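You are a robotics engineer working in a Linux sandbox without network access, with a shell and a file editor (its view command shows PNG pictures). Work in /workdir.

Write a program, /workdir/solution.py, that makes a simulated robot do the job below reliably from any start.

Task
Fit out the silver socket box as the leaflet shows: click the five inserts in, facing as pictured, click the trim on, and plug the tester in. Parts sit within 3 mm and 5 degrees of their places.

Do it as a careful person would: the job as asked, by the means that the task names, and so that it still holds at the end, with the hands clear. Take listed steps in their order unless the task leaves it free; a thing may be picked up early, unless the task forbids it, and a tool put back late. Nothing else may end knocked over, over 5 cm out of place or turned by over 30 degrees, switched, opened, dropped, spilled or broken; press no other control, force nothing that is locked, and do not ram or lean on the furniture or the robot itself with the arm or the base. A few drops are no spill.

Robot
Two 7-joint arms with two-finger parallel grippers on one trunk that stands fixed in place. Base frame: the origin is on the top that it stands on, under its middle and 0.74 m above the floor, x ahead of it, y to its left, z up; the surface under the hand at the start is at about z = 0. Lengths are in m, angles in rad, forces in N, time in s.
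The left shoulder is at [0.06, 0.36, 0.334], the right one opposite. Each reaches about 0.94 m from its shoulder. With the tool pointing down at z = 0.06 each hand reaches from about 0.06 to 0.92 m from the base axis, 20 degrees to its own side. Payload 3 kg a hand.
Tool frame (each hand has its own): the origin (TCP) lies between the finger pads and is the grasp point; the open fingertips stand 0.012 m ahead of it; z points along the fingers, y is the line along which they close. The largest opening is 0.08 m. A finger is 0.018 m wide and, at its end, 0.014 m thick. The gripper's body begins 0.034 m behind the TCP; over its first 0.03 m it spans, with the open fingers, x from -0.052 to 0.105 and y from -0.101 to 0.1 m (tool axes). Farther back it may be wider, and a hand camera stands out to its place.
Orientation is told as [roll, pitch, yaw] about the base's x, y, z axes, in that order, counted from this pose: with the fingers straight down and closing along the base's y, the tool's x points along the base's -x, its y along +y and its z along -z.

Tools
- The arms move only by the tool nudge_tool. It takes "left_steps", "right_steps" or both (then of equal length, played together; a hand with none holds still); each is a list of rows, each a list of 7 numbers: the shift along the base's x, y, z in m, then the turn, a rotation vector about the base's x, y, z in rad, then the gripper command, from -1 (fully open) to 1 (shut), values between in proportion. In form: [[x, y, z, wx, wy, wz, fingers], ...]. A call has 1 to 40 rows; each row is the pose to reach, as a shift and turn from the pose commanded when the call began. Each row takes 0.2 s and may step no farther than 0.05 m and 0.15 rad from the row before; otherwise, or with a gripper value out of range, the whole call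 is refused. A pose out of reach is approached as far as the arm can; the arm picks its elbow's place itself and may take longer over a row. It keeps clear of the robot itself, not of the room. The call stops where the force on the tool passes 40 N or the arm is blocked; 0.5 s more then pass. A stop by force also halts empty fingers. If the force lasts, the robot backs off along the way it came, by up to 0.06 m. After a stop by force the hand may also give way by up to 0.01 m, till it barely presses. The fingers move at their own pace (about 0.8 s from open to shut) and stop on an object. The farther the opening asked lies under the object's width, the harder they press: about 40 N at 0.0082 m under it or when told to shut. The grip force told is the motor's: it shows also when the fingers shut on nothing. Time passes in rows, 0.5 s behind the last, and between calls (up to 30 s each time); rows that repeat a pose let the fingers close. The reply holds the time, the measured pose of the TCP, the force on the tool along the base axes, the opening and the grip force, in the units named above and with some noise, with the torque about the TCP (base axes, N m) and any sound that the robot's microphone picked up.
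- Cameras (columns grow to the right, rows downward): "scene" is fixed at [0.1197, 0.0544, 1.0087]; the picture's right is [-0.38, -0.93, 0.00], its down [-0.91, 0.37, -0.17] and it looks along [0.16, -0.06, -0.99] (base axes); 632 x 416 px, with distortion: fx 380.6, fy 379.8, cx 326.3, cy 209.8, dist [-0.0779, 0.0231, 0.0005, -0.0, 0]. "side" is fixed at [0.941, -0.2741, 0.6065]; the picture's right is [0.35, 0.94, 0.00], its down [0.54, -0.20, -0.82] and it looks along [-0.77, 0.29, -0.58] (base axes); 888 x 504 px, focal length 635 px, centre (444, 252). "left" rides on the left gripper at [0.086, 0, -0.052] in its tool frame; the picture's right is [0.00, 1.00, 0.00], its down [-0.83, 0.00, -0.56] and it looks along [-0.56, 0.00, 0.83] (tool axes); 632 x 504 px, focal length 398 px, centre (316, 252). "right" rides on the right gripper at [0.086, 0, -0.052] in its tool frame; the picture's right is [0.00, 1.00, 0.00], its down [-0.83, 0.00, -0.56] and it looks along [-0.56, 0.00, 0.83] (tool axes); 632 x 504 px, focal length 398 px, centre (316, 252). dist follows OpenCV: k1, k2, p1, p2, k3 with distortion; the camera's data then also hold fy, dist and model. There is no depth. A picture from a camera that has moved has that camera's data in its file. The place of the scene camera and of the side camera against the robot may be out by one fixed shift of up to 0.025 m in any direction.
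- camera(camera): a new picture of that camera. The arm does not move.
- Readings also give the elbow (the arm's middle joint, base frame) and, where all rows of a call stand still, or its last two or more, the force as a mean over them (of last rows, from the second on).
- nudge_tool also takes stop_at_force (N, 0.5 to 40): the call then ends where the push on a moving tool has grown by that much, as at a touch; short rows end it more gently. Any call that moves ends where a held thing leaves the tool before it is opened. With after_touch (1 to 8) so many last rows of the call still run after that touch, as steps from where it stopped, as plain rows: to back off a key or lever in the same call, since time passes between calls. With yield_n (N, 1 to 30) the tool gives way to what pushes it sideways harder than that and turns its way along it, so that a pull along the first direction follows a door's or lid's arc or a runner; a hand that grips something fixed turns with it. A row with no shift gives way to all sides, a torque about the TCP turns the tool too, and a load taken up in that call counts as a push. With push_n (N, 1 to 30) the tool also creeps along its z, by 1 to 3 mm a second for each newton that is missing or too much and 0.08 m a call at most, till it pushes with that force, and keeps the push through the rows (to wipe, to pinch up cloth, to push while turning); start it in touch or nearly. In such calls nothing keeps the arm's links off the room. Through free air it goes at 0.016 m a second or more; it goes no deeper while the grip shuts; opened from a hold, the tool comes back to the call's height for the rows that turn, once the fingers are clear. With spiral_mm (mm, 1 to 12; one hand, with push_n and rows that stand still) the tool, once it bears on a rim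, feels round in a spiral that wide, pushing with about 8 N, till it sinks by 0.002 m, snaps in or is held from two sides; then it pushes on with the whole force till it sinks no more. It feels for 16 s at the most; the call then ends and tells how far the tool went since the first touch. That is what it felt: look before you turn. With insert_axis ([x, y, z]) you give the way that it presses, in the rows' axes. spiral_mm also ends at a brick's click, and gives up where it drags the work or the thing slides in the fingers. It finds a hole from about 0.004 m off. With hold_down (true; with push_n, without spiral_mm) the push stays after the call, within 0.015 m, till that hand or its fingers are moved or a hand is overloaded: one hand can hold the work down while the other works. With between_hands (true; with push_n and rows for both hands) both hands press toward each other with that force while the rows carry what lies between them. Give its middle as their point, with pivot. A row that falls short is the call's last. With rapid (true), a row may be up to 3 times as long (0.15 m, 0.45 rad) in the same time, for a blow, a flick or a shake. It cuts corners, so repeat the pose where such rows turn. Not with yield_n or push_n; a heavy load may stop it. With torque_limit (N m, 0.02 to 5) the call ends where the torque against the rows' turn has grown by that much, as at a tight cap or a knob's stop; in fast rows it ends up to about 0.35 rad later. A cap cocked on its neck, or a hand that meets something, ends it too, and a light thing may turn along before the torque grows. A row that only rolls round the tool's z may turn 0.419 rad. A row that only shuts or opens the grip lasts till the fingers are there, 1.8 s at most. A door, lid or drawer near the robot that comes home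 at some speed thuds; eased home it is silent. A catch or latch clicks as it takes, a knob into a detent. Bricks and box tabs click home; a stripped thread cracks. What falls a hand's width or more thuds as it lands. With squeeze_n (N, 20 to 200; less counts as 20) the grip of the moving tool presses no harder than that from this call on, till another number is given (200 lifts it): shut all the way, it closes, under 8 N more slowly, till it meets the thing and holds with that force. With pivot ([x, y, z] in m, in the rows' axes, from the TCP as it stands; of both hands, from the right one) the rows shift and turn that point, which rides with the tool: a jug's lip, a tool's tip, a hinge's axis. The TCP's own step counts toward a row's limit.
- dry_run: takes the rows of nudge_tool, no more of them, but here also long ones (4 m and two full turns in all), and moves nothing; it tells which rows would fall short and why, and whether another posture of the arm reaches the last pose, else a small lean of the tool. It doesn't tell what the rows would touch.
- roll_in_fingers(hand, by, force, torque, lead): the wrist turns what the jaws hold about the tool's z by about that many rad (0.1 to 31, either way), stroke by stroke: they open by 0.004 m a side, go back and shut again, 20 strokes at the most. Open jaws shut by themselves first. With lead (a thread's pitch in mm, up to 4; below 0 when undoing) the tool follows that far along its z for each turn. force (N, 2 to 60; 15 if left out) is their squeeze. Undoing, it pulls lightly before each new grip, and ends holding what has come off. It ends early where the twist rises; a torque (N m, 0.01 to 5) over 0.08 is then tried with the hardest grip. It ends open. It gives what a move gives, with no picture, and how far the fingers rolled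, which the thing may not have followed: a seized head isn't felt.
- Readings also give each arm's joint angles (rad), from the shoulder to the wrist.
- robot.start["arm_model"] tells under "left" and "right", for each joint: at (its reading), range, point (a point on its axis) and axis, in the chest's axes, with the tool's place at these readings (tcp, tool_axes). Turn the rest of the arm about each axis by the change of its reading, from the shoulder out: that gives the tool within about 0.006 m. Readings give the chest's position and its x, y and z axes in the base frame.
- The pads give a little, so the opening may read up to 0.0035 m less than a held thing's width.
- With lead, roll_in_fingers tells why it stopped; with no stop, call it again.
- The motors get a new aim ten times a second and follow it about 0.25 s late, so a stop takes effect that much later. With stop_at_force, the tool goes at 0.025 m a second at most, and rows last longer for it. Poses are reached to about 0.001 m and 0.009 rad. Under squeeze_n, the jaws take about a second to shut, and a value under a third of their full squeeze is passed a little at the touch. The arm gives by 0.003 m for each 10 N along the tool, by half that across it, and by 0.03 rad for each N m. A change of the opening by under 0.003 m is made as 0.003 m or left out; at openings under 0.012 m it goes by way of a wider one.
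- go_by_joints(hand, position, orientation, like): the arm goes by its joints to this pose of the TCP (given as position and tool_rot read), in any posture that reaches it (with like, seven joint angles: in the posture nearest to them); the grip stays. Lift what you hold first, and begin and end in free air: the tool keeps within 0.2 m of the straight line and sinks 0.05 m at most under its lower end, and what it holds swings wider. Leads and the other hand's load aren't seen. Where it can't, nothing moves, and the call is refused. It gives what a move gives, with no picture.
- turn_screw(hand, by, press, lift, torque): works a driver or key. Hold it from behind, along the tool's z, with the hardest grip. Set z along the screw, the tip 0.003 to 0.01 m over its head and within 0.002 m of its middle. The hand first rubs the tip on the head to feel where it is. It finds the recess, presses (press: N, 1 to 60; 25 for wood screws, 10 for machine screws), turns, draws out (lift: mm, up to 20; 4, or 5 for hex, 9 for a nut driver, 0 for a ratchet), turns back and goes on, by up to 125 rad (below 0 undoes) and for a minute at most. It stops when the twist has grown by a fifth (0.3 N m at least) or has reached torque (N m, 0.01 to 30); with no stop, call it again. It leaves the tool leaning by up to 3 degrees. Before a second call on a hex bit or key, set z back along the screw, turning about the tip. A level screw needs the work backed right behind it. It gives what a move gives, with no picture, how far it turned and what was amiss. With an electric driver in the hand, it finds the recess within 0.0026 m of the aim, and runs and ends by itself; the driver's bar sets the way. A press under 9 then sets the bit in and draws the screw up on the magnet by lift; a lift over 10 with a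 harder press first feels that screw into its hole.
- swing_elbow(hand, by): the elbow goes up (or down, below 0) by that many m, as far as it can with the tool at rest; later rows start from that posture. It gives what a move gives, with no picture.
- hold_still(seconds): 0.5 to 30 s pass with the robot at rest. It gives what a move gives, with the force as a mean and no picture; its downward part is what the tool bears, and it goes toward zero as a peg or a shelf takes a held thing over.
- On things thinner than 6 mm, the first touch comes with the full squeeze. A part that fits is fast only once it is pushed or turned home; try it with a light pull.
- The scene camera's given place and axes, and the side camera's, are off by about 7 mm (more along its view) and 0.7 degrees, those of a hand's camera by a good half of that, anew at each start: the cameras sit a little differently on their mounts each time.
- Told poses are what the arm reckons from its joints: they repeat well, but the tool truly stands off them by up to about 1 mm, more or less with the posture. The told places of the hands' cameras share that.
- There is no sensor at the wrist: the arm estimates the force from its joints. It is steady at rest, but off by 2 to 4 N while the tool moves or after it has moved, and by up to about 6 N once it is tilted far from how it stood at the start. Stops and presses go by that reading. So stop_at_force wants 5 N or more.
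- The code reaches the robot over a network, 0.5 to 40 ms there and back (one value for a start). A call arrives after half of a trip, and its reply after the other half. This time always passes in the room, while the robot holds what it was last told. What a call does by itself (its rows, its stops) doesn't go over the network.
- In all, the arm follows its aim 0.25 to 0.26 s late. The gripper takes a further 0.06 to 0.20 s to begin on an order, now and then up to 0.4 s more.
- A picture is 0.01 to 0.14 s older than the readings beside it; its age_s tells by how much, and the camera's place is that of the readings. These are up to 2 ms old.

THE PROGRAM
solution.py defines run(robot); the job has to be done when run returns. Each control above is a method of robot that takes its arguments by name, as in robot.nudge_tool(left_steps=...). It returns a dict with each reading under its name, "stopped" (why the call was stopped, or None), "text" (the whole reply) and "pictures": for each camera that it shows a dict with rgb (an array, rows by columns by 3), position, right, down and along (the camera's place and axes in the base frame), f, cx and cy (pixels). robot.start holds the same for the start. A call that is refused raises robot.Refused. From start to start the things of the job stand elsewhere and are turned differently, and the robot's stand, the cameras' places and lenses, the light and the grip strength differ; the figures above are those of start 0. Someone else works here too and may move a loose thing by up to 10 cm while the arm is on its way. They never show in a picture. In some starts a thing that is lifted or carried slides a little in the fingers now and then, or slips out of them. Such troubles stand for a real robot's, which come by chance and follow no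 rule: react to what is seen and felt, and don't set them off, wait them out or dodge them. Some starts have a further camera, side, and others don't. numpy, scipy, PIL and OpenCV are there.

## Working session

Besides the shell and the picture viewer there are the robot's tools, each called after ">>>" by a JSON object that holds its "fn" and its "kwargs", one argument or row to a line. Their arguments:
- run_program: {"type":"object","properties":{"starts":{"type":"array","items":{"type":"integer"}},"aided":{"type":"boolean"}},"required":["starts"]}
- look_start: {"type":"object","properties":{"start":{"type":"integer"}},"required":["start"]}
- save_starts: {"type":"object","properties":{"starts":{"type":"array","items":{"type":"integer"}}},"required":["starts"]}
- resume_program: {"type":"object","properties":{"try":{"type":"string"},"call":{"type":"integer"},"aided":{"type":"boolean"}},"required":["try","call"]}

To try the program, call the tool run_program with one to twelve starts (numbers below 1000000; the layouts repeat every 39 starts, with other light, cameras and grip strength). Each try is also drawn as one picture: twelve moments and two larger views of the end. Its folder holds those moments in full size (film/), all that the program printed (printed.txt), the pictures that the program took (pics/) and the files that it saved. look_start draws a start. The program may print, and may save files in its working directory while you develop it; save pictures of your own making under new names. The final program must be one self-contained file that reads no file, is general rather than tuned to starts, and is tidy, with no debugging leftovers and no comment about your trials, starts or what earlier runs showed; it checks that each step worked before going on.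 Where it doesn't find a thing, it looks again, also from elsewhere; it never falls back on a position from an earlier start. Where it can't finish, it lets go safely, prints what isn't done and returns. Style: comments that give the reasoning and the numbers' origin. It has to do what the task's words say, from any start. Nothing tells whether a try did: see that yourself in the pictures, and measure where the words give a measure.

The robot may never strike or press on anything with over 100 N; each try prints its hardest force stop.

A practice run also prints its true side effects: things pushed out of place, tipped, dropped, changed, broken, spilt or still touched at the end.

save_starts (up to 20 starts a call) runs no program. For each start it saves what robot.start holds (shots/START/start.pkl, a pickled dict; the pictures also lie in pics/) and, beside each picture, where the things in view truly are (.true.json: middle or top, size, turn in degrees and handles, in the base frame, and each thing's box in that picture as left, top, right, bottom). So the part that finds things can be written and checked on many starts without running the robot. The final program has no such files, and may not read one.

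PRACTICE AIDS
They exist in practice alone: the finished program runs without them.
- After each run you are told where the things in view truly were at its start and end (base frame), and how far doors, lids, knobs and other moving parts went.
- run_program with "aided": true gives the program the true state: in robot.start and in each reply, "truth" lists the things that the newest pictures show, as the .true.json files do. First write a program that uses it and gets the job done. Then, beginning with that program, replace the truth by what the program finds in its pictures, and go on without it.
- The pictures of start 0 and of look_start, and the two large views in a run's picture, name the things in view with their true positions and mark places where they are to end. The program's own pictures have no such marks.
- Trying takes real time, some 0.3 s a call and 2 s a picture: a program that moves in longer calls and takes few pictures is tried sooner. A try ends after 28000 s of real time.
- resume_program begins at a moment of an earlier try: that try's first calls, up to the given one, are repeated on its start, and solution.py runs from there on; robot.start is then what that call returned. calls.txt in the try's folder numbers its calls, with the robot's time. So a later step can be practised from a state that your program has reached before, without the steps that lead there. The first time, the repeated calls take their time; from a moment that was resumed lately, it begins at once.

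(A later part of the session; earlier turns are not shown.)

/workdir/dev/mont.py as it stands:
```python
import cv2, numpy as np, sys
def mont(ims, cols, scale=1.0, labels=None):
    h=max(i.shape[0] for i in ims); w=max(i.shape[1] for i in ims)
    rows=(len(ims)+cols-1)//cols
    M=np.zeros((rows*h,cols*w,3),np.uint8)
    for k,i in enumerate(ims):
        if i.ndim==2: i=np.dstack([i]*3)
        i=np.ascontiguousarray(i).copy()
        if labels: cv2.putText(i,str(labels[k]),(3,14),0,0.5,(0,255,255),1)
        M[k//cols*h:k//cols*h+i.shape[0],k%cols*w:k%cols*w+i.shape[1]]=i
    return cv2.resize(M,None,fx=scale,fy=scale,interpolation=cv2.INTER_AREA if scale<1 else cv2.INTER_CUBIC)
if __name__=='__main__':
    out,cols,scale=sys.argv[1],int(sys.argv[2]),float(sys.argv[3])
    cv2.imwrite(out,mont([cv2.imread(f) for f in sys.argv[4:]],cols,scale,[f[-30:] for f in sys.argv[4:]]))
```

```bash
cd /workdir/dev; cat lib.py held.py u7.py debug.py build.sh lg.sh ctx.sh ed.py mkres.py; cat all2.sh
```

```text
from common import *
import glob as _g
exec(compile(''.join(open(f).read() for f in sorted(_g.glob('/workdir/dev/parts/*.py'))),'/workdir/dev/all.py','exec'))
open('/workdir/dev/all.py','w').write(''.join(open(f).read() for f in sorted(_g.glob('/workdir/dev/parts/*.py'))))
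CAM=pose_at(CAMERA_AT,turn(turn_vector(np.array([[0,1,0],[-.8268,0,-.5625],CAMERA_ALONG]).T)))
def mkview(f,cam,gap=.08):
    p=loadpic(f);told=pose_at(p['position'],turn(turn_vector(np.array([p['right'],p['down'],p['along']]).T)))
    v=View(p,cam,gap);v.raw=p['rgb'];v.file=f;return v
TN={'red insert':'red breaker insert','white insert':'white socket insert','black insert':'black socket insert','blue insert':'blue charger insert','green insert':'green network insert','tester':'yellow socket tester','trim':'black trim frame','stand':'tester stand'}
def tpose(T,n):
    t=T.get(TN[n])
    if not t: return None
    R=turn(t['yaw']*DEG*Z)
    if n=='tester': R=R@turn(t['tilt']*DEG*X); return pose_at(t['centre']+R[:,2]*.01,R)
    return pose_at(t['centre'],R)
def err(n,a,b):
    o=min([offset(b@pose_at(axes=turn(k*np.pi*Z)),a) for k in range(1+SHAPES[n].twofold)],key=lambda o:np.linalg.norm(o[3:]))
    return np.round(np.r_[o[:3]*1000,o[3:]/DEG],1)
def draw(v,items,k=2,crop=None,others=()):
    im=cv2.resize(np.clip(v.rgb[:,:,::-1]*150,0,255).astype(np.uint8),None,fx=k,fy=k,interpolation=cv2.INTER_CUBIC)
    for n,p in items:
        m=match(v,SHAPES[n],p,others,3)
        for uv,mi,tr in zip(v.project(m.edges['point']),m.miss,m.trust):
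            cv2.circle(im,tuple(((uv+.5)*k-.5).round().astype(int).tolist()),1,(0,255,0) if tr>.5 and abs(mi)<1 else (0,255,255) if tr>.5 else (255,0,255),-1)
    if crop is not None:
        c=((v.project(items[0][1][:3,3])+.5)*k);im=cv2.getRectSubPix(im,(crop,crop),tuple(c.tolist()))
    return im[::-1,::-1]
def runviews(run):
    d=sorted(glob.glob(f'/workdir/runs/{run}')+[]or glob.glob(f'/workdir/runs/{run}*'))[0];L=pickle.load(open(d+'/views.pkl','rb'))
    fs=[f for f in sorted(glob.glob(d+'/pics/*.png'),key=lambda f:int(f.split('/')[-1].split('_')[0])) if '/000_' not in f]
    return {l[0]:(f,l) for f,l in zip(fs[-len(L):],L)}
def getview(RV,n,s=0):
    f,(k,h,tool,gap,mount,grey,poses,leaf,rest,fitted,q)=RV[n];c=Camera(inverse(tool)@told_pose(loadpic(f)));c.mount=mount;c.grey=grey
    v=View(loadpic(f),c,gap);v.hand=h;v.q=q;v.fitted=fitted;v.file=f;v.gap=gap
    S=start(s);arms={h:Arm(S['arm_model'][h],pose_at(S['chest position'])) for h in HANDS}
    b=Bench([a.shoulder for a in arms.values()]);b.poses=dict(poses);b.leaflet=leaf;b.rest=rest;v.bench=b;v.arms=arms
    return v
def pp(T): return None if T is None else np.round(np.r_[T[:3,3]*1000,Rotation.from_matrix(T[:3,:3]).as_euler('xyz')/DEG],1)
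from t3 import *
import re,copy
def heldviews(runs,only=None):
    """sequences of in-hand views: (name,[views]) ; first is on the bench"""
    out=[]
    for d in sorted(sum([glob.glob(f'/workdir/runs/{r}*') for r in runs],[])):
        run=d.split('/')[-1];s=int(run.split('start')[1]);RV=runviews(run+'/../'+run if 0 else run);L=open(d+'/log.txt').read();cur=None
        for m in re.finditer(r'(next_move)|#(\d+) camera \w+\n(?:       true.*\n)*find_held ([a-z ]+) 0',L):
            if m[1]: cur=None;continue
            if only and m[3] not in only: continue
            if cur is None: cur=(m[3],[]);out.append(cur)
            v=getview(RV,int(m[2]),0);v.id=f'{run}#{m[2]}';cur[1].append(v)
    return out
def anyedge(s):
    s=copy.copy(s);s.edges=s.edges.copy();s.edges['colour'][s.edges['kind']==OUTLINE]=METAL;return s
from lib import *
RV=runviews('035_start5');T=pose_at([.3106,-.1603,.0178],Rotation.from_euler('xyz',[90,0,-45.9],degrees=True).as_matrix())
v=getview(RV,268);f=find_held(v,HELD['tester'],inverse(T)@v.tool,[],False);hold=inverse(f.pose)@v.tool
SHAPES['h']=HELD['tester']
ims=[draw(v,[('h',f.pose)],k=2,crop=640)]
v=getview(RV,272);ims.append(draw(v,[('h',v.tool@inverse(hold))],k=2,crop=640))
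for sw in (False,True):
    f=find_held(v,HELD['tester'],hold,[],sw);print(f.score,pp(f.pose));ims.append(draw(v,[('h',f.pose)],k=2,crop=640))
cv2.imwrite('../v/a.png',np.vstack([np.hstack(ims[:2]),np.hstack(ims[2:])]))


# ---- DEBUG ONLY
import time as _time, traceback as _tb, pickle as _pk
np.set_printoptions(precision=1,suppress=True,linewidth=220)
_LOG=open('log.txt','w');_S={'n':0,'truth':{}}
def _log(*a): print(*a,file=_LOG,flush=True)
def _p(T): return None if T is None else np.r_[T[:3,3]*1000,Rotation.from_matrix(T[:3,:3]).as_euler('xyz')/DEG]
def _o(a,b): return offset(a,b)*np.repeat([1000,1/DEG],3)
class _Spy:
    def __init__(s,r):
        s.r=r;s.start=dict(r.start);s.Refused=r.Refused
        if not all(h in s.start['pictures'] for h in HANDS):
            s.start.update(r.hold_still(seconds=.5));s.start['pictures']={h:r.camera(camera=h)['pictures'][h] for h in HANDS}
    def __getattr__(s,k):
        def f(**kw):
            try: r=getattr(s.r,k)(**kw)
            except s.r.Refused as e: _log('   REFUSED',k,e,kw.get('like'),_S['f'].body.joints(kw.get('hand','left')).tolist());raise
            _S['n']+=1
            h=kw.get('hand') or kw.get('camera') or ('left' if 'left_steps' in kw else 'right')
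            if k in('camera','dry_run'): _log('  #%d'%_S['n'],k,h)
            else: _log('  #%d t%.0f'%(_S['n'],r['t']),k[:5],h[0],np.array(r[h+'_position'])*1000,np.array(r[h+'_tool_rot'])/DEG,'F',np.array(r[h+'_wrist_force']),'gap %.1f'%(r[h+'_finger_gap']*1000),r['stopped'] or '',('HEARD '+r['heard']) if 'heard' in r else '', ('dq %.2f'%np.abs(np.array(kw['like'])-r[h+'_joint angles']).max()) if 'like' in kw else '')
            for t in r.get('truth',[]):
                old=_S['truth'].get(t['name']);new=(*t['centre'],t['yaw'],t['tilt'])
                if old!=new: _log('       true',t['name'],new)
                _S['truth'][t['name']]=new
            return r
        return f
def _wrap(owner,name,show):
    old=getattr(owner,name) if owner else globals()[name]
    def f(*a,**k):
        t=_time.process_time();r=old(*a,**k);_log(name,show(r,*a),'(%.1fs)'%(_time.process_time()-t));return r
    setattr(owner,name,f) if owner else globals().__setitem__(name,f)
_nm=lambda sh:[k for k,v in [*SHAPES.items(),*HELD.items()] if v is sh][0]
_wrap(None,'find',lambda r,n,v,o,th,*a:f'{n} {th} {r.score:.2f} {_p(r.pose)}')
_wrap(None,'refit',lambda r,v,sh,p,o:f'{_nm(sh)} {r.score:.2f} {_p(r.pose)} d{_o(p,r.pose)}')
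_wrap(None,'find_seated',lambda r,v,sh,p,o:f'{_nm(sh)} {r.score:.2f} {_p(r.pose)} d{_o(p[0],r.pose) if len(p) else 0}')
_wrap(None,'find_held',lambda r,v,sh,h,o,m:f'{_nm(sh)} {r.score:.2f} d{_o(inverse(h),inverse(v.tool)@r.pose)}')
_wrap(None,'confirm',lambda r,v,sh,p,o:f'{_nm(sh)} {len(v)} {r.score:.2f} {_p(r.pose)}')
_wrap(None,'find_leaflet',lambda r,v:f'{r.score:.2f} {_p(r.pose)}')
_wrap(None,'calibrate',lambda r,v,b:f'{len(v)} {r.score:.2f} {_p(r.pose)} mount {_p(v[0].camera.mount)}')
for _k in('next_move','make_room'): _wrap(Planner,_k,lambda r,s,n,*a:f'{n} '+('NONE' if r is None else f'{r.hand} take {_p(s.bench.poses[getattr(r,"name",n)]@r.grip.hold)} goal {_p(r.goal.pose)} slack {r.goal.slack} open {r.grip.opening:.3f}'))
_wrap(Fitter,'box_in',lambda r,s,v,g,n,*a:f'{_o(s.bench.seat(n),r@inverse(s.bench.poses["box"])@s.bench.seat(n))}')
_pic=Body.picture
def _picture(s,h):
    v=_pic(s,h);_S.setdefault('views',[]).append((_S['n'],h,v.tool,s.gap(h),v.camera.mount,v.camera.grey,dict(_S['f'].bench.poses),_S['f'].bench.leaflet,_S['f'].bench.rest,list(_S['f'].fitted),{k:s.joints(k) for k in HANDS}));return v
Body.picture=_picture
_init=Fitter.__init__
def _i(s,r): _init(s,r);_S['f']=s
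Fitter.__init__=_i
_ti=Trouble.__init__
def _t(s,*a): _ti(s,*a);_log('TROUBLE',*a)
Trouble.__init__=_t
_fit=Fitter.fit
def _f(s,n): _log('=====',n);return _fit(s,n)
Fitter.fit=_f
_run=run
def run(robot):
    try: _run(_Spy(robot))
    except Exception: _log(_tb.format_exc());raise
    finally: _pk.dump(_S.get('views'),open('views.pkl','wb'))
#!/bin/sh
cd /workdir/dev
if [ "$1" = final ]; then cat parts/*.py > ../solution.py; else cat parts/*.py debug.py $1 > ../solution.py; fi
python -m py_compile ../solution.py && wc -l ../solution.py; date
#!/bin/sh
# lg.sh run [from-pattern]: condensed log
awk -v p="${2:-.}" '$0~p{on=1} on' /workdir/runs/$1*/log.txt | grep -v '^       true \|go_by.*  dq 0.0\| camera ' | sed 's/stopped in row \([0-9]*\) ([a-z]* hand): the force on the tool changed.*tool got/TOUCH r\1/; s/; the commanded pose is now the measured one//; s/  */ /g; s/(0.[0-9]s)//' | cut -c1-170
#!/bin/sh
# ctx.sh run pattern before after [count]
grep -v ' camera \|true socket box\|true trim rest\|true keypad' /workdir/runs/$1*/log.txt | grep -B$3 -A$4 -m${5:-1} "$2" | sed 's/stopped in row \([0-9]*\) ([a-z]* hand): the force on the tool changed.*tool got/TOUCH r\1/; s/; the commanded pose is now the measured one//; s/  */ /g; s/(0.[0-9]s)//' | cut -c1-170
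def sub(part,old,new,end=None):
    import glob
    p=glob.glob(f'/workdir/dev/parts/{part}_*')[0];s=open(p).read()
    assert s.count(old)==1,(s.count(old),old)
    i=s.index(old);j=i+len(old) if end is None else s.index(end,i+1)
    open(p,'w').write(s[:i]+new+s[j:])
# mkres.py run camcall snippet.py -> res.py (restores the state stored at that camera call, then runs snippet(f))
import sys,glob,pickle,base64
d=glob.glob(f'/workdir/runs/{sys.argv[1]}*')[0];L=pickle.load(open(d+'/views.pkl','rb'));n=int(sys.argv[2])
L=[l for l in L if l[0]<=n];cams={l[1]:(l[4].tolist(),l[5].tolist()) for l in L};l=L[-1]
st=dict(cams=cams,poses={k:v.tolist() for k,v in l[6].items()},leaf=l[7].tolist(),rest=l[8].tolist(),fitted=l[9])
open('/workdir/dev/res.py','w').write(f'''
_ST={st!r}
{open(sys.argv[3]).read()}
def _run(robot):
    f=Fitter(robot)
    for h,(m,g) in _ST['cams'].items(): f.body.cameras[h].mount=np.array(m);f.body.cameras[h].grey=np.array(g,np.float32)
    f.bench.poses={{k:np.array(v) for k,v in _ST['poses'].items()}};f.bench.leaflet=np.array(_ST['leaf']);f.bench.rest=np.array(_ST['rest']);f.fitted=_ST['fitted']
    for h in HANDS: f.body.asked_gap[h]=f.body.gap(h)
    snippet(f)
''')
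#!/bin/sh
cd /workdir/dev; export OMP_NUM_THREADS=1 OPENBLAS_NUM_THREADS=1
python ${1:-t2.py} $(seq 0 2 ${2:-27}) > o1.txt 2>&1 &
python ${1:-t2.py} $(seq 1 2 ${2:-27}) > o2.txt 2>&1; wait; cat o1.txt o2.txt | sort -n
```

```bash
cd /workdir; ls runs/035_start5; head -c 3000 runs/035_start5/log.txt; echo; cat runs/035_start5/printed.txt | tail -20; du -sh runs; df -h /workdir | tail -1
```

```text
calls.txt
film
film.png
log.txt
pics
printed.txt
solution.py
views.pkl
  #1 t2 nudge l [491.6 457.  420.2] [0. 0. 0.] F [ 0.6  1.1 -4.2] gap 79.9   
       true red breaker insert (0.237, -0.129, 0.019, 43.0, 0)
       true white socket insert (0.191, 0.378, 0.019, -178.0, 0)
       true black socket insert (0.458, 0.078, 0.019, 6.0, 0)
       true blue charger insert (0.361, 0.341, 0.019, 105.0, 0)
       true green network insert (0.294, 0.419, 0.019, 98.0, 0)
       true black trim frame (0.35, 0.087, 0.016, -97.0, 0)
       true yellow socket tester (0.101, 0.011, 0.018, -46.0, 90)
       true socket box leaflet (0.614, 0.274, 0.133, -88.0, 0)
       true trim rest (0.35, 0.087, 0.006, -97.0, 0)
       true keypad lock leaflet (0.9, -0.025, 0.133, 90.0, 0)
  #2 t3 nudge r [557.2 -54.1 420.1] [ 0.  -0.1  0. ] F [ 0.7 -0.8  1. ] gap 79.9   
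  #3 t5 go_by l [370.8 359.9 439. ] [0.  0.  0.1] F [-0.3  1.  -1.4] gap 79.9   dq 0.00
  #4 t7 go_by r [ 370.4 -359.8  439.2] [-0.1 -0.2 -0.1] F [-0.5  0.6  0.3] gap 79.9   dq 0.00
  #5 t8 go_by l [321.3 220.1 409. ] [ 0.3 34.3 -0.1] F [-1.7  0.  -0.8] gap 79.9   dq 0.02
  #6 camera left
  #7 t9 go_by l [367.1 100.  440.7] [ 0.2 12.2  0.3] F [ 2.3  0.9 -1.2] gap 79.9   dq 0.01
  #8 camera left
  #9 t11 go_by l [370.9 360.8 438.6] [-0.3  0.   0.2] F [ 0.1  0.8 -0.1] gap 79.9   dq 0.02
  #10 t12 go_by r [ 322.4 -220.2  408.7] [-0.2 34.2 -0.2] F [-0.3 -0.2  0.7] gap 79.9   dq 0.02
  #11 camera right
  #12 t14 go_by r [367.1 -99.8 440.4] [-0.1 12.3 -0.1] F [ 0.7  1.7 -0.7] gap 79.9   dq 0.01
  #13 camera right
find_leaflet 0.33 [520.  275.    0.    0.    0.  -88.3] (0.9s)
  #14 t21 go_by r [237.1 125.9 148.6] [ 0.   4.4 40. ] F [0.8 0.6 0.6] gap 79.9   dq 0.00
       true tester stand (0.195, -0.045, 0.013, -90.0, 0)
  #15 camera right
  #16 t23 go_by r [249.  201.6 148. ] [ -0.1   4.3 100. ] F [-1.3 -1.2  1.2] gap 79.9   dq 0.02
  #17 camera right
  #18 t25 go_by r [258.9 209.8 148.4] [  0.1   4.4 160.1] F [-0.8 -0.6  0.6] gap 79.9   dq 0.01
  #19 camera right
  #20 t27 go_by r [256.8 143.1 148.4] [   0.     4.4 -139.9] F [-1.2 -0.2 -1.3] gap 79.9   dq 0.00
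  #21 camera right
calibrate 4 0.85 [249.7 175.1  42.   -0.1   0.1 -90.3] mount [ 0.3 -0.2  2.  -0.3  0.1  0.3] (1.2s)
  #22 t31 go_by r [ 462.9 -168.4  252.8] [  4.2  28.9 108.1] F [-0.3  1.   3. ] gap 79.9   dq 0.06
  #23 t33 go_by r [ 370.  -360.2  439.4] [ 0.2 -0.4 -0.2] F [ 1.   1.1 -1.3] gap 79.9   dq 0.01
  #24 t36 go_by l [238.6  86.6 209.1] [ 0.   4.2 79.9] F [ 1.5  0.9 -1.4] gap 79.9   dq 0.03
  #25 camera left
TROUBLE no arm can stand there
TROUBLE no arm can stand there
  #26 t40 go_by l [250.5 107.3 324.8] [  0.9  -8.8 -70.2] F [-0.2  0.7 -2.1] gap 79.9   dq 0.00
  #27 t43 go_by l [283.8 103.  209.3] [  0.    4.  139.8] F [ 0.4  0.4 -1.1] gap 79.9   dq 0.04
  #28 camera left
calibrate 2 0.84 [249.1 175.2  42.    0.2   0.2 -89.6] mount [-0.9 -4.8 -4.7 -0.1  0.1  0.1] (0.7s)
refit trim 0.91 [349.   88.6  16.    0.    0.   83.6] d[ 0.  -0.1 -0.1  0.1  0.   0. ] (0.1s)
find trim False 0.91 [349.   88.6  16.    0.    0
red insert: no way to carry it
tester: things do not lie as they did
tester: it does not enter its seat
tester: it does not enter its seat
All parts are fitted.
1.6G	runs
/dev/vda        252G  3.2G   79G   4% /
```

```bash
cd /workdir/runs; for d in 032_* 035_*; do grep -n '^find_held' $d/log.txt | awk -v d=$d '{print d, $0}' ; done | sed 's/\[/ /; s/\]/ /' | awk '{n=NF; sw=$(n-2); if (sw>0.7||sw<-0.7) print}' | cut -c1-140; echo; cat 03[25]_*/log.txt | grep -c '^find_held'; cat 035_*/printed.txt | sort | uniq -c | sort -rn
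```

```text
032_start13 505:find_held tester 0.92 d  1.1 -0.7  0.7 -0.  -1.4  0.   (0.5s)
032_start24 465:find_held tester 0.84 d  0.6 -0.6 -1.5 -0.  -4.2 -0.   (0.4s)
035_start10 327:find_held green insert 0.89 d -1.  -0.5  2.4 -0.   4.1  0.   (0.5s)
035_start12 96:find_held red insert 0.84 d  3.6  0.4  9.4  0.   3.7 -0.   (0.9s)
035_start12 475:find_held tester 0.76 d  2.6  0.7  5.1 -0.   6.8  0.   (0.5s)
035_start5 519:find_held tester 0.72 d -2.3 -1.2  2.8  0.   3.9 -0.   (0.6s)
035_start5 608:find_held tester 0.85 d  0.9 -1.2 -0.6  0.  -5.8 -0.   (0.5s)
035_start5 634:find_held tester 0.72 d -1.7  0.1  2.6  0.   3.6 -0.   (0.5s)
035_start9 311:find_held green insert 0.85 d  2.3  0.1  5.5  0.   3.3 -0.   (0.7s)

395
     12 All parts are fitted.
      5 tester: things do not lie as they did
      2 tester: it does not enter its seat
      1 trim: it left the fingers
      1 tester: it cannot be made out between the fingers
      1 red insert: no way to carry it
      1 green insert: it has not clicked in
      1 blue insert: it left the fingers
```

```bash
cd /workdir/runs; f(){ echo "=== $1 $2"; sed -n "$(($2-$3)),$(($2+$4))p" $1/log.txt | grep -v 'true socket box\|true trim rest\|true keypad' | sed 's/stopped in row \([0-9]*\) ([a-z]* hand): the force on the tool changed.*tool got/TOUCH r\1/; s/; the commanded pose is now the measured one//; s/  */ /g' | cut -c1-150; }; f 032_start24 465 14 12; f 035_start12 96 12 12; f 035_start12 475 14 12; f 035_start9 311 12 12; f 035_start10 327 12 12
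```

```text
=== 032_start24 465
 #239 t444 go_by l [ 211.5 -119. 106.1] [ -0.1 15.1 -168.1] F [-0.2 1. 1.2] gap 79.8 dq 0.01
 #240 camera left
refit stand 0.76 [ 245.2 -245.4 12.5 -0. -0. 90.3] d[ 0.4 0.3 0. 0. 0. -0.3] (0.1s)
refit tester 0.67 [ 231.4 -114.4 17.8 90. 0. -168.5] d[ 0.2 0. 0. -0. -0.1 -0.5] (0.1s)
 #241 t446 nudge l [ 211.8 -119. 106.3] [ -0.1 15.1 -168. ] F [0.1 1.1 0.9] gap 51.0 
 #242 t449 nudge l [ 221.3 -115.9 67.1] [ -0.1 15.1 -168.5] F [-1.1 2. -0.2] gap 51.0 
 #243 t452 nudge l [ 230.4 -114.1 33.9] [ 0.1 15. -168.7] F [-0.2 1.3 1.3] gap 51.0 
 #244 camera left
find_held tester 0.60 d[ 1.4 -0.3 0.9 0. -0. -0. ] (0.1s)
 #245 t453 nudge l [ 230.9 -114.4 34. ] [ 0.2 15. -168.7] F [-1.4 1.6 1.6] gap 35.7 
 true yellow socket tester (0.234, -0.124, 0.018, -167.0, 90)
 #246 t461 nudge l [148.5 -38.9 101.9] [ -0.1 15. 135. ] F [-0.7 1.5 -0.9] gap 35.7 
 true yellow socket tester (0.143, -0.046, 0.086, 137.0, 90)
 #247 camera left
find_held tester 0.84 d[ 0.6 -0.6 -1.5 -0. -4.2 -0. ] (0.4s)
TROUBLE held like this it cannot be let go
 #248 t469 nudge l [ 229.4 -114.2 43.8] [ -0.1 15. -169.1] F [-2.1 1.2 1.3] gap 35.4 
 true yellow socket tester (0.232, -0.123, 0.026, -169.0, 90)
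 #249 t471 nudge l [ 230.8 -114.4 36.2] [ 0.2 15. -168.5] F [-1.6 0.9 6.1] gap 35.4 
 true yellow socket tester (0.233, -0.124, 0.018, -168.0, 90)
 #250 t472 nudge l [ 230.8 -114.2 36.2] [ 0.1 15. -168.5] F [-0.7 0. 0.8] gap 43.2 
 true yellow socket tester (0.233, -0.123, 0.018, -168.0, 90)
 #251 t475 nudge l [ 216. -116.6 92.1] [ 0.2 15.1 -168.5] F [0. 0.7 2.6] gap 43.2 
 #252 t478 go_by l [255.4 -90.6 250.3] [ -0.1 14. -135.2] F [-0.2 1.9 1.2] gap 43.2 dq 0.12
 #253 t479 nudge l [255.4 -90.6 250.3] [ -0.1 14. -135.2] F [-0.2 1.9 1.3] gap 80.1 
 #254 camera left
find tester False 0.66 [ 230.9 -113.5 17.8 90. -0. -166.9] (0.3s)
=== 035_start12 96
 #32 t64 go_by l [ 113.1 -173. 110.5] [ -0.1 -14.9 -122.9] F [1.1 1.4 0.4] gap 79.9 dq 0.03
 #33 camera left
refit red insert 0.95 [ 101.2 -191. 19. -0.1 0.1 -32.7] d[-0.7 -0.8 0.1 -0.1 0.1 0.3] (0.1s)
 #34 t65 nudge l [ 113. -173. 110.7] [ -0.2 -15. -122.9] F [-0.3 1.6 -0.1] gap 61.0 
 #35 t68 nudge l [ 105.8 -183.3 73.2] [ -0.2 -15. -123. ] F [-1.2 1.7 1.7] gap 61.0 
 #36 t70 nudge l [ 103. -189.6 39. ] [ 0. -15.4 -122.4] F [0.9 1.6 1.2] gap 61.0 
 #37 camera left
find_held red insert 0.91 d[-0.7 -0.1 0.6 0. 0. 0. ] (0.1s)
 #38 t72 nudge l [ 102.8 -189.9 39.3] [ 0.5 -15.2 -122.5] F [-0.6 -0.1 0.9] gap 44.3 
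 #39 t80 nudge l [301.1 178.7 106.6] [ -0.2 -14.9 -179.8] F [0.1 0.4 0.2] gap 43.7 
 true red breaker insert (0.301, 0.179, 0.077, -90.0, 4)
 #40 camera left
find_held red insert 0.84 d[ 3.6 0.4 9.4 0. 3.7 -0. ] (0.9s)
box_in [ 0.1 0.1 0. 0. -0. 0. ] (0.0s)
 #41 t82 nudge l [302.1 179.1 94.5] [ -0.2 -18.8 179.7] F [-1.2 0.4 0.8] gap 43.7 
 true red breaker insert (0.3, 0.179, 0.065, -90.0, 0)
 #42 camera left
find_held red insert 0.89 d[-0. -0. -0. -0. 0. -0.] (0.1s)
box_in [ 0. -0.2 -0.1 -0. 0. 0. ] (0.0s)
 #43 t83 nudge l [302.2 179.2 94.6] [ -0.2 -18.8 179.7] F [-1.2 0.4 0.8] gap 43.7 
 #44 t84 nudge l [303. 179.1 94.5] [ 0.2 -18.8 180. ] F [-1.6 0.1 -0.5] gap 43.7 
 true red breaker insert (0.301, 0.179, 0.065, -90.0, 0)
 #45 t85 nudge l [302.9 179.1 94.5] [ 0.1 -18.8 179.9] F [-2.2 0.4 -0.1] gap 43.7 
 true red breaker insert (0.3, 0.179, 0.065, -90.0, 0)
 #46 t86 nudge l [302.9 179.1 94.5] [ 0.1 -18.8 179.9] F [-2.1 0.3 -0.1] gap 43.7 
=== 035_start12 475
 #251 t481 go_by r [451.1 -92.6 281.8] [-11.6 -1.3 51.4] F [-0.2 -0.3 1.4] gap 79.9 dq 0.01
 #252 t482 go_by r [162.1 171.3 105.7] [ -0.1 -15. 105.5] F [ 2.7 0.9 -0.9] gap 79.9 dq 0.01
 #253 camera right
refit tester 0.77 [156.6 190.8 18. 88. 4.2 -73.5] d[-0.2 -0. 0.2 3.4 3.1 1.1] (0.1s)
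 #254 t484 nudge r [162. 171.3 105.7] [ 0. -15.1 105.4] F [ 2.6 1.1 -1. ] gap 50.9 
 #255 t486 nudge r [161.9 178. 68.1] [ 2. -19.2 105.9] F [ 2.6 -0.1 -0.9] gap 50.9 
 #256 t489 nudge r [158.1 189. 33.5] [ 2. -19.1 105.9] F [ 1.7 1.9 -0.6] gap 50.9 
 #257 camera right
find_held tester 0.53 d[-0.3 -0.3 -0.7 0. 0. -0. ] (0.1s)
 #258 t491 nudge r [158. 188.9 33.4] [ 2. -19.1 105.9] F [ 1.6 1.8 -0.1] gap 35.5 
 true yellow socket tester (0.166, 0.194, 0.018, -74.0, 90)
 #259 t499 nudge r [151.2 60.4 101.2] [ 0. -14.8 -134.9] F [ 0.7 2.8 -0.2] gap 35.3 
 true yellow socket tester (0.143, 0.066, 0.08, 45.0, 90)
 #260 camera right
find_held tester 0.76 d[ 2.6 0.7 5.1 -0. 6.8 0. ] (0.5s)
 #261 t502 nudge r [151.1 61.7 68.3] [ 0. -21.7 -134.9] F [ 0.1 1.1 -0.6] gap 35.3 
 true yellow socket tester (0.142, 0.066, 0.047, 45.0, 90)
 #262 t505 nudge r [150.9 62. 38.9] [ 0. -21.8 -134.9] F [ 0. -0.2 0.6] gap 35.3 
 true yellow socket tester (0.142, 0.066, 0.018, 45.0, 90)
 #263 t506 nudge r [151.1 62. 38. ] [ 0. -21.8 -134.9] F [-0.2 0.2 -1. ] gap 43.4 
 #264 t510 nudge r [166.3 77.7 93.9] [ 0. -21.8 -134.9] F [ 0.6 1.2 -1.4] gap 43.4 
next_move tester left take [152.9 57.1 19.9 180. -45. 135. ] goal [299.8 127. 68.5 0. 0. -90.1] slack 0.006 open 0.056 (0.8s)
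 #265 t512 go_by r [206.5 24. 215.9] [ 0.1 -21.7 -134.9] F [-0.4 0.4 -1.2] gap 43.4 dq 0.01
 #266 t515 go_by r [ 378.6 -201.3 217.7] [ 28. 24.3 113.8] F [ 0.8 2. -0.1] gap 43.4 dq 0.02
 #267 t517 go_by r [ 370.4 -359.7 438.3] [-0.2 -0.1 -0.2] F [ 0.9 3.1 -1. ] gap 43.4 dq 0.00
 #268 t518 go_by l [349.8 282.1 456.8] [ 0.1 -0.2 -0.1] F [-0.7 0.2 1.8] gap 79.7 dq 0.00
 #269 t520 go_by l [366.6 135.6 264.5] [ 9.9 23.2 -17.7] F [ 0.2 -0.6 1. ] gap 79.7 dq 0.01
=== 035_start9 311
 #156 camera right
refit green insert 0.93 [215.9 275.2 19. 0.1 -0. -28.9] d[ 1. 0.4 0. 0. 0. -0.1] (0.1s)
 #157 t300 nudge r [232.3 265. 116.4] [ -0.1 -15. 151. ] F [-0.6 0. 0.4] gap 60.9 
 #158 t302 nudge r [224.2 270.8 77.2] [ -0.1 -15. 151.1] F [0. 0.5 0.3] gap 60.9 
 #159 t304 nudge r [216.8 274.6 44.3] [ -0.1 -15. 151. ] F [-0.5 1.5 1.4] gap 60.9 
 #160 camera right
find_held green insert 0.84 d[-0. -0.1 0.6 -0. -0. 0. ] (0.2s)
 #161 t306 nudge r [216.8 274.4 44. ] [ -0.1 -15. 151. ] F [-0.3 1.6 1.5] gap 43.9 
 true green network insert (0.215, 0.275, 0.019, -29.0, 0)
 #162 t314 nudge r [300.1 -79.6 113.1] [ 0.2 -14.9 90.2] F [ 0.5 2.4 -1.1] gap 43.5 
 true green network insert (0.3, -0.08, 0.082, -90.0, 4)
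 #163 camera right
find_held green insert 0.85 d[ 2.3 0.1 5.5 0. 3.3 -0. ] (0.7s)
box_in [ 0.2 -0.2 0. 0.1 0. -0.1] (0.0s)
 #164 t316 nudge r [300.1 -81.1 94.9] [ 0.1 -18.4 89.5] F [ 1.5 1.4 -0.5] gap 43.5 
 true green network insert (0.3, -0.079, 0.064, -90.0, 0)
 #165 camera right
find_held green insert 0.85 d[ 0. -0. 0. -0. 0. 0.] (0.1s)
box_in [ 0.2 -0.4 -0.1 0.2 0. -0.1] (0.0s)
 #166 t323 nudge r [300.5 -80.9 63.2] [ 0. -18.4 89.7] F [0. 1.4 3.1] gap 43.5 
 true green network insert (0.3, -0.079, 0.032, -90.0, 0)
 #167 t324 nudge r [300.3 -80.9 62.4] [ 0. -18.4 89.6] F [-0.3 0.6 0.1] gap 53.7 
 #168 t327 nudge r [ 300.2 -100.4 119.2] [ -0.1 -18.4 89.7] F [ 1.9 0.5 -2.4] gap 53.7 
 #169 t329 go_by r [ 299.9 -100.2 233.1] [ 0. -18.5 89.8] F [ 0.8 0.6 -2. ] gap 53.7 dq 0.04
 #170 t331 go_by r [ 299.2 -184.1 110.4] [ 18.9 -8.5 171.7] F [-1. -1.3 2.3] gap 53.7 dq 0.05
=== 035_start10 327
 #166 camera right
refit green insert 0.91 [206.6 240.5 19. 0. -0.1 15. ] d[-1.2 0.6 0.1 0.1 -0.1 -0.1] (0.1s)
 #167 t350 nudge r [274.4 252.9 68.1] [ 0. 64.9 15. ] F [-2.3 1.7 0.9] gap 60.6 
 #168 t353 nudge r [239.1 249.3 51.9] [-0.6 65.1 14.5] F [0.4 2.1 1.6] gap 60.6 
 #169 t356 nudge r [210.1 240.8 37.9] [ 0.2 64.8 15.2] F [-1.1 2.3 2.7] gap 60.6 
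 #170 camera right
find_held green insert 0.82 d[-0.5 0.5 1. -0. 0. 0. ] (0.1s)
 #171 t358 nudge r [210.3 240.8 37.9] [ 0.2 64.8 15.1] F [-1.1 2.4 2.7] gap 45.0 
 true green network insert (0.207, 0.24, 0.019, 15.0, 0)
 #172 t366 nudge r [ 298.4 -232.4 106.7] [ 0.4 65. -89.5] F [-2.2 -1.2 0. ] gap 45.0 
 true green network insert (0.298, -0.229, 0.088, -90.0, 0)
 #173 camera right
find_held green insert 0.89 d[-1. -0.5 2.4 -0. 4.1 0. ] (0.5s)
box_in [ 0.2 0.7 -0.3 -0.1 -0. 0. ] (0.0s)
 #174 t368 nudge r [ 300. -231.6 84.7] [ -0.6 60.8 -90.7] F [-1.5 -1. 1.5] gap 45.0 
 true green network insert (0.3, -0.23, 0.066, -90.0, 4)
 #175 camera right
find_held green insert 0.89 d[ 0. 0. -0. -0. 0. -0.] (0.1s)
box_in [ 0.2 0.9 -0.5 -0. -0. -0. ] (0.0s)
 #176 t371 nudge r [ 300.1 -229.8 76.1] [ -0.5 60.9 -90.4] F [1.9 1.9 1.5] gap 45.0 TOUCH r11 
 true green network insert (0.3, -0.228, 0.057, -90.0, 4)
 #177 t376 nudge r [ 300.2 -229.7 72.5] [ -0.5 60.8 -90.5] F [0.6 0.6 1.7] gap 45.0 
 true green network insert (0.3, -0.228, 0.054, -90.0, 4)
 #178 t377 nudge r [ 299.9 -230.3 67.6] [ -0.3 61.1 -90.2] F [-1.4 -2.2 0.3] gap 45.0 TOUCH r7 
 true green network insert (0.3, -0.228, 0.049, -90.0, 3)
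```

```bash
cd /workdir/dev; cat dims.py | head -60; cat t3.py | head -20; cat common.py
```

```text
from common import *
from scipy.optimize import least_squares
from scipy.ndimage import map_coordinates, gaussian_filter1d
from scipy.spatial.transform import Rotation as Rot
def cor(p,c):
    R=np.array([p['right'],p['down'],p['along']]).T;q=dict(p)
    q['position']=p['position']+R@c[:3];R=R@Rot.from_rotvec(c[3:]).as_matrix()
    q['right'],q['down'],q['along']=R.T;return q
P={n:loadpic(f'../runs/003_start0/pics/{n:03d}_right.png') for n in (16,18,21,23,26,28,30,32,35)}
def U(x,y): return np.array([631-x%632,503-y%504],float)
# hand-read bay corners: (pic, bay, sx(right), sy(far), px)
C=[(16,0,-1,1,U(715,296)),(16,0,-1,-1,U(715,366)),(16,4,1,1,U(1131,296)),(16,4,1,-1,U(1131,365)),(16,2,-1,1,U(889,296)),(16,2,1,-1,U(958,365)),
(18,4,1,-1,U(1658,285)),(18,4,-1,-1,U(1552,286)),(18,4,1,1,U(1648,206)),(18,3,-1,-1,U(1422,286)),(21,0,-1,-1,U(141,789)),(21,0,1,1,U(255,710)),(21,2,1,-1,U(508,790)),
(26,4,1,-1,U(1540,803)),(26,4,1,1,U(1630,804)),(26,3,-1,-1,U(1547,662)),(26,0,-1,-1,U(1556,528)),(28,4,1,-1,U(332,170)),(28,4,1,1,U(421,169))]
def corner(x,b,sx,sy): return np.array([x[0]+sy*x[5]/2,x[1]-(b-2)*x[3]-sx*x[4]/2,x[2]])
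def f(x): return np.concatenate([proj(cor(P[n],x[6:]),corner(x,b,sx,sy))-uv for n,b,sx,sy,uv in C]+[x[6:9]/.004*.3,x[9:]/.007*.3])
x=least_squares(f,np.r_[.3,-.02,.04,.052,.041,.041,np.zeros(6)],x_scale=.001).x;print(x,f(x).std())
def finger(uv): return (uv[1]>372 and (uv[0]<170 or uv[0]>455)) or not(8<uv[0]<624 and 8<uv[1]<496)
def edge(p,X,T,w=3):
    a=proj(p,X);t=proj(p,X+T*1e-4)-a;t/=np.linalg.norm(t);n=np.array([-t[1],t[0]])
    if finger(a): return None
    s=np.arange(-w-2,w+2.01,.25);pts=a+s[:,None,None]*n+np.arange(-2,3)[None,:,None]*t
    v=np.stack([map_coordinates(p['rgb'][...,c].astype(float),[pts[...,1],pts[...,0]],order=1).mean(1) for c in range(3)],1)
    g=np.linalg.norm(gaussian_filter1d(v,3,axis=0,order=1),axis=1)[8:-8];k=g.argmax()
    if k in(0,len(g)-1) or g[k]<1: return None
    return a+n*(s[8+k]+.125*(g[k-1]-g[k+1])/(g[k-1]-2*g[k]+g[k+1])),n
for it in range(3):
    O=[]
    for n in P:
        p=cor(P[n],x[6:]);L=[]
        for b in range(5):
            for s in(-1,1):
                for t in np.linspace(-.8,.8,5):
                    for a,T in(((s,t),[1,0,0]),((t,s),[0,1,0])):
                        e=edge(p,corner(x,b,*a),np.array(T))
                        if e: L.append((b,*a,*e[0],*e[1]))
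        O.append((n,np.array(L)))
    def f(x): return np.concatenate([((proj(cor(P[n],x[6:]),np.stack([x[0]+L[:,2]*x[5]/2,x[1]-(L[:,0]-2)*x[3]-L[:,1]*x[4]/2,0*L[:,0]+x[2]],1))-L[:,3:5]-.5)*L[:,5:]).sum(1) for n,L in O]+[x[6:9]/.004*.3,x[9:]/.007*.3])
    x=least_squares(f,x,x_scale=.001,loss='cauchy',f_scale=.4).x;print(x*1000,np.median(abs(f(x))),len(f(x)))
pickle.dump(x,open('cal0.pkl','wb'))
Q={n:cor(P[n],x[6:]) for n in P}
for q in Q.values(): q['cx']-=.5;q['cy']-=.5
T=truth(0)
def face(p,name,z=.038,w=.06,h=.06,res=.00015):
    t=T[name];a=np.radians(t['yaw']);u=np.array([np.cos(a),np.sin(a),0]);v=np.array([np.sin(a),-np.cos(a),0])
    im=rect(p,[*t['centre'][:2],z],u,v,w,h,res)[:,:,::-1];im=np.clip(im*1.5,0,255).astype(np.uint8).copy()
    for i in range(0,int(w*1000)+1,5):
        for j in range(0,int(h*1000)+1,5): cv2.circle(im,(int(i/1000/res),int(j/1000/res)),2 if (i,j)==(int(w*500),int(h*500)) else 1,(255,255,0),-1)
    return im
L={n:loadpic(f'../runs/003_start0/pics/{n:03d}_left.png') for n in (39,41,43,46)}
r0=cor(start(0)['pictures']['right'],x[6:])
ims=[face(r0,'red breaker insert'),face(Q[32],'white socket insert'),face(L[39],'blue charger insert'),face(L[41],'green network insert'),face(Q[35],'green network insert'),face(Q[26],'white socket insert'),face(Q[35],'yellow socket tester',.036,.08,.08,.0002),face(Q[35],'yellow socket tester',.018,.08,.08,.0002),face(Q[28],'tester stand',.025,.08,.08,.0002)]
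for n,(a,b) in ((35,(402,72)),(23,(555,145)),(26,(115,215))):
    ims.append(cv2.resize(np.clip(P[n]['rgb'][::-1,::-1,::-1][b-66:b+67,a-66:a+67]*2.,0,255).astype(np.uint8),(400,400),interpolation=cv2.INTER_CUBIC))
cv2.imwrite('../v/a.png',np.vstack([mont(ims,4),face(Q[16],'black trim frame',.02,.32,.08,.0002)]))
from lib import *
RV=runviews('017');ims=[]
def over(v,n,p,k=4,size=(900,1000),others=(),c=None):
    im=cv2.resize(np.clip(255*(np.clip(v.rgb[:,:,::-1],0,9)/1.6)**.8,0,255).astype(np.uint8),None,fx=k,fy=k,interpolation=cv2.INTER_CUBIC)
    m=match(v,SHAPES[n],p,others,3)
    for uv in v.project(m.edges['point']): cv2.circle(im,tuple(((uv+.5)*k-.5).round().astype(int).tolist()),2,(255,0,255),-1)
    c=((v.project(m.edges['point']).mean(0)+.5)*k);return cv2.getRectSubPix(im,size,tuple(c.tolist()))[::-1,::-1]
if __name__=='__main__':
    T={'yellow socket tester':dict(centre=np.array([.419,-.231,.018]),yaw=11.2,tilt=90)}
    p=tpose(T,'tester');print(pp(p))
    for k,z in ((312,6),(317,4)):
        v=getview(RV,k,1);f=refine([v],SHAPES['tester'],p,(),np.array([.01,.01,1e-5,1e-5,1e-5,.1]));print(f.score,pp(f.pose))
        ims.append(over(v,'tester',f.pose,z,(850,1050)))
    cv2.imwrite('../v/a.png',np.hstack(ims))
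import json,pickle,glob,numpy as np,cv2,sys
sys.path.insert(0,'/workdir/dev'); sys.path.insert(0,'/workdir')
from mont import mont
def truth(s):
    T={}
    for f in glob.glob(f'/workdir/shots/{s}/pics/*.true.json'):
        for t in json.load(open(f))['things']: T[t['name']]=t
    return T
def start(s): return pickle.load(open(f'/workdir/shots/{s}/start.pkl','rb'))
def loadpic(png):
    d=json.load(open(png[:-4]+'.json'))
    for k in ('position','right','down','along','dist'):
        if k in d: d[k]=np.array(d[k],float)
    d['rgb']=cv2.imread(png)[:,:,::-1].copy()
    return d
def proj(p,P):
    P=np.asarray(P,float)-p['position']
    x=P@p['right'];y=P@p['down'];z=np.maximum(P@p['along'],1e-4)
    x=x/z;y=y/z
    if 'dist' in p:
        k1,k2,p1,p2,k3=p['dist'];r=x*x+y*y;g=1+k1*r+k2*r*r+k3*r**3
        x,y=x*g+2*p1*x*y+p2*(r+2*x*x),y*g+p1*(r+2*y*y)+2*p2*x*y
    return np.stack([p['cx']+p['f']*x,p['cy']+p.get('fy',p['f'])*y],-1)
def rect(p,o,u,v,w,h,res):
    a,b=np.meshgrid((np.arange(int(w/res))+.5)*res-w/2,(np.arange(int(h/res))+.5)*res-h/2)
    P=np.array(o)+a[...,None]*np.array(u)+b[...,None]*np.array(v)
    m=proj(p,P).astype(np.float32)
    return cv2.remap(p['rgb'],m[...,0],m[...,1],cv2.INTER_CUBIC)
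def ray(p,uv):
    if 'dist' in p:
        K=np.array([[p['f'],0,p['cx']],[0,p['fy'],p['cy']],[0,0,1]])
        x,y=cv2.undistortPoints(np.array([[uv]],float),K,p['dist'])[0,0]
    else: x,y=(uv[0]-p['cx'])/p['f'],(uv[1]-p['cy'])/p['f']
    d=p['along']+x*p['right']+y*p['down']; return d/np.linalg.norm(d)
def onz(p,uv,z):
    d=ray(p,uv); return p['position']+d*(z-p['position'][2])/d[2]
def tri(obs):
    A=np.zeros((3,3));b=np.zeros(3)
    for p,uv in obs:
        d=ray(p,uv);M=np.eye(3)-np.outer(d,d);A+=M;b+=M@p['position']
    return np.linalg.solve(A,b)
np.set_printoptions(precision=4,suppress=True,linewidth=200)
```

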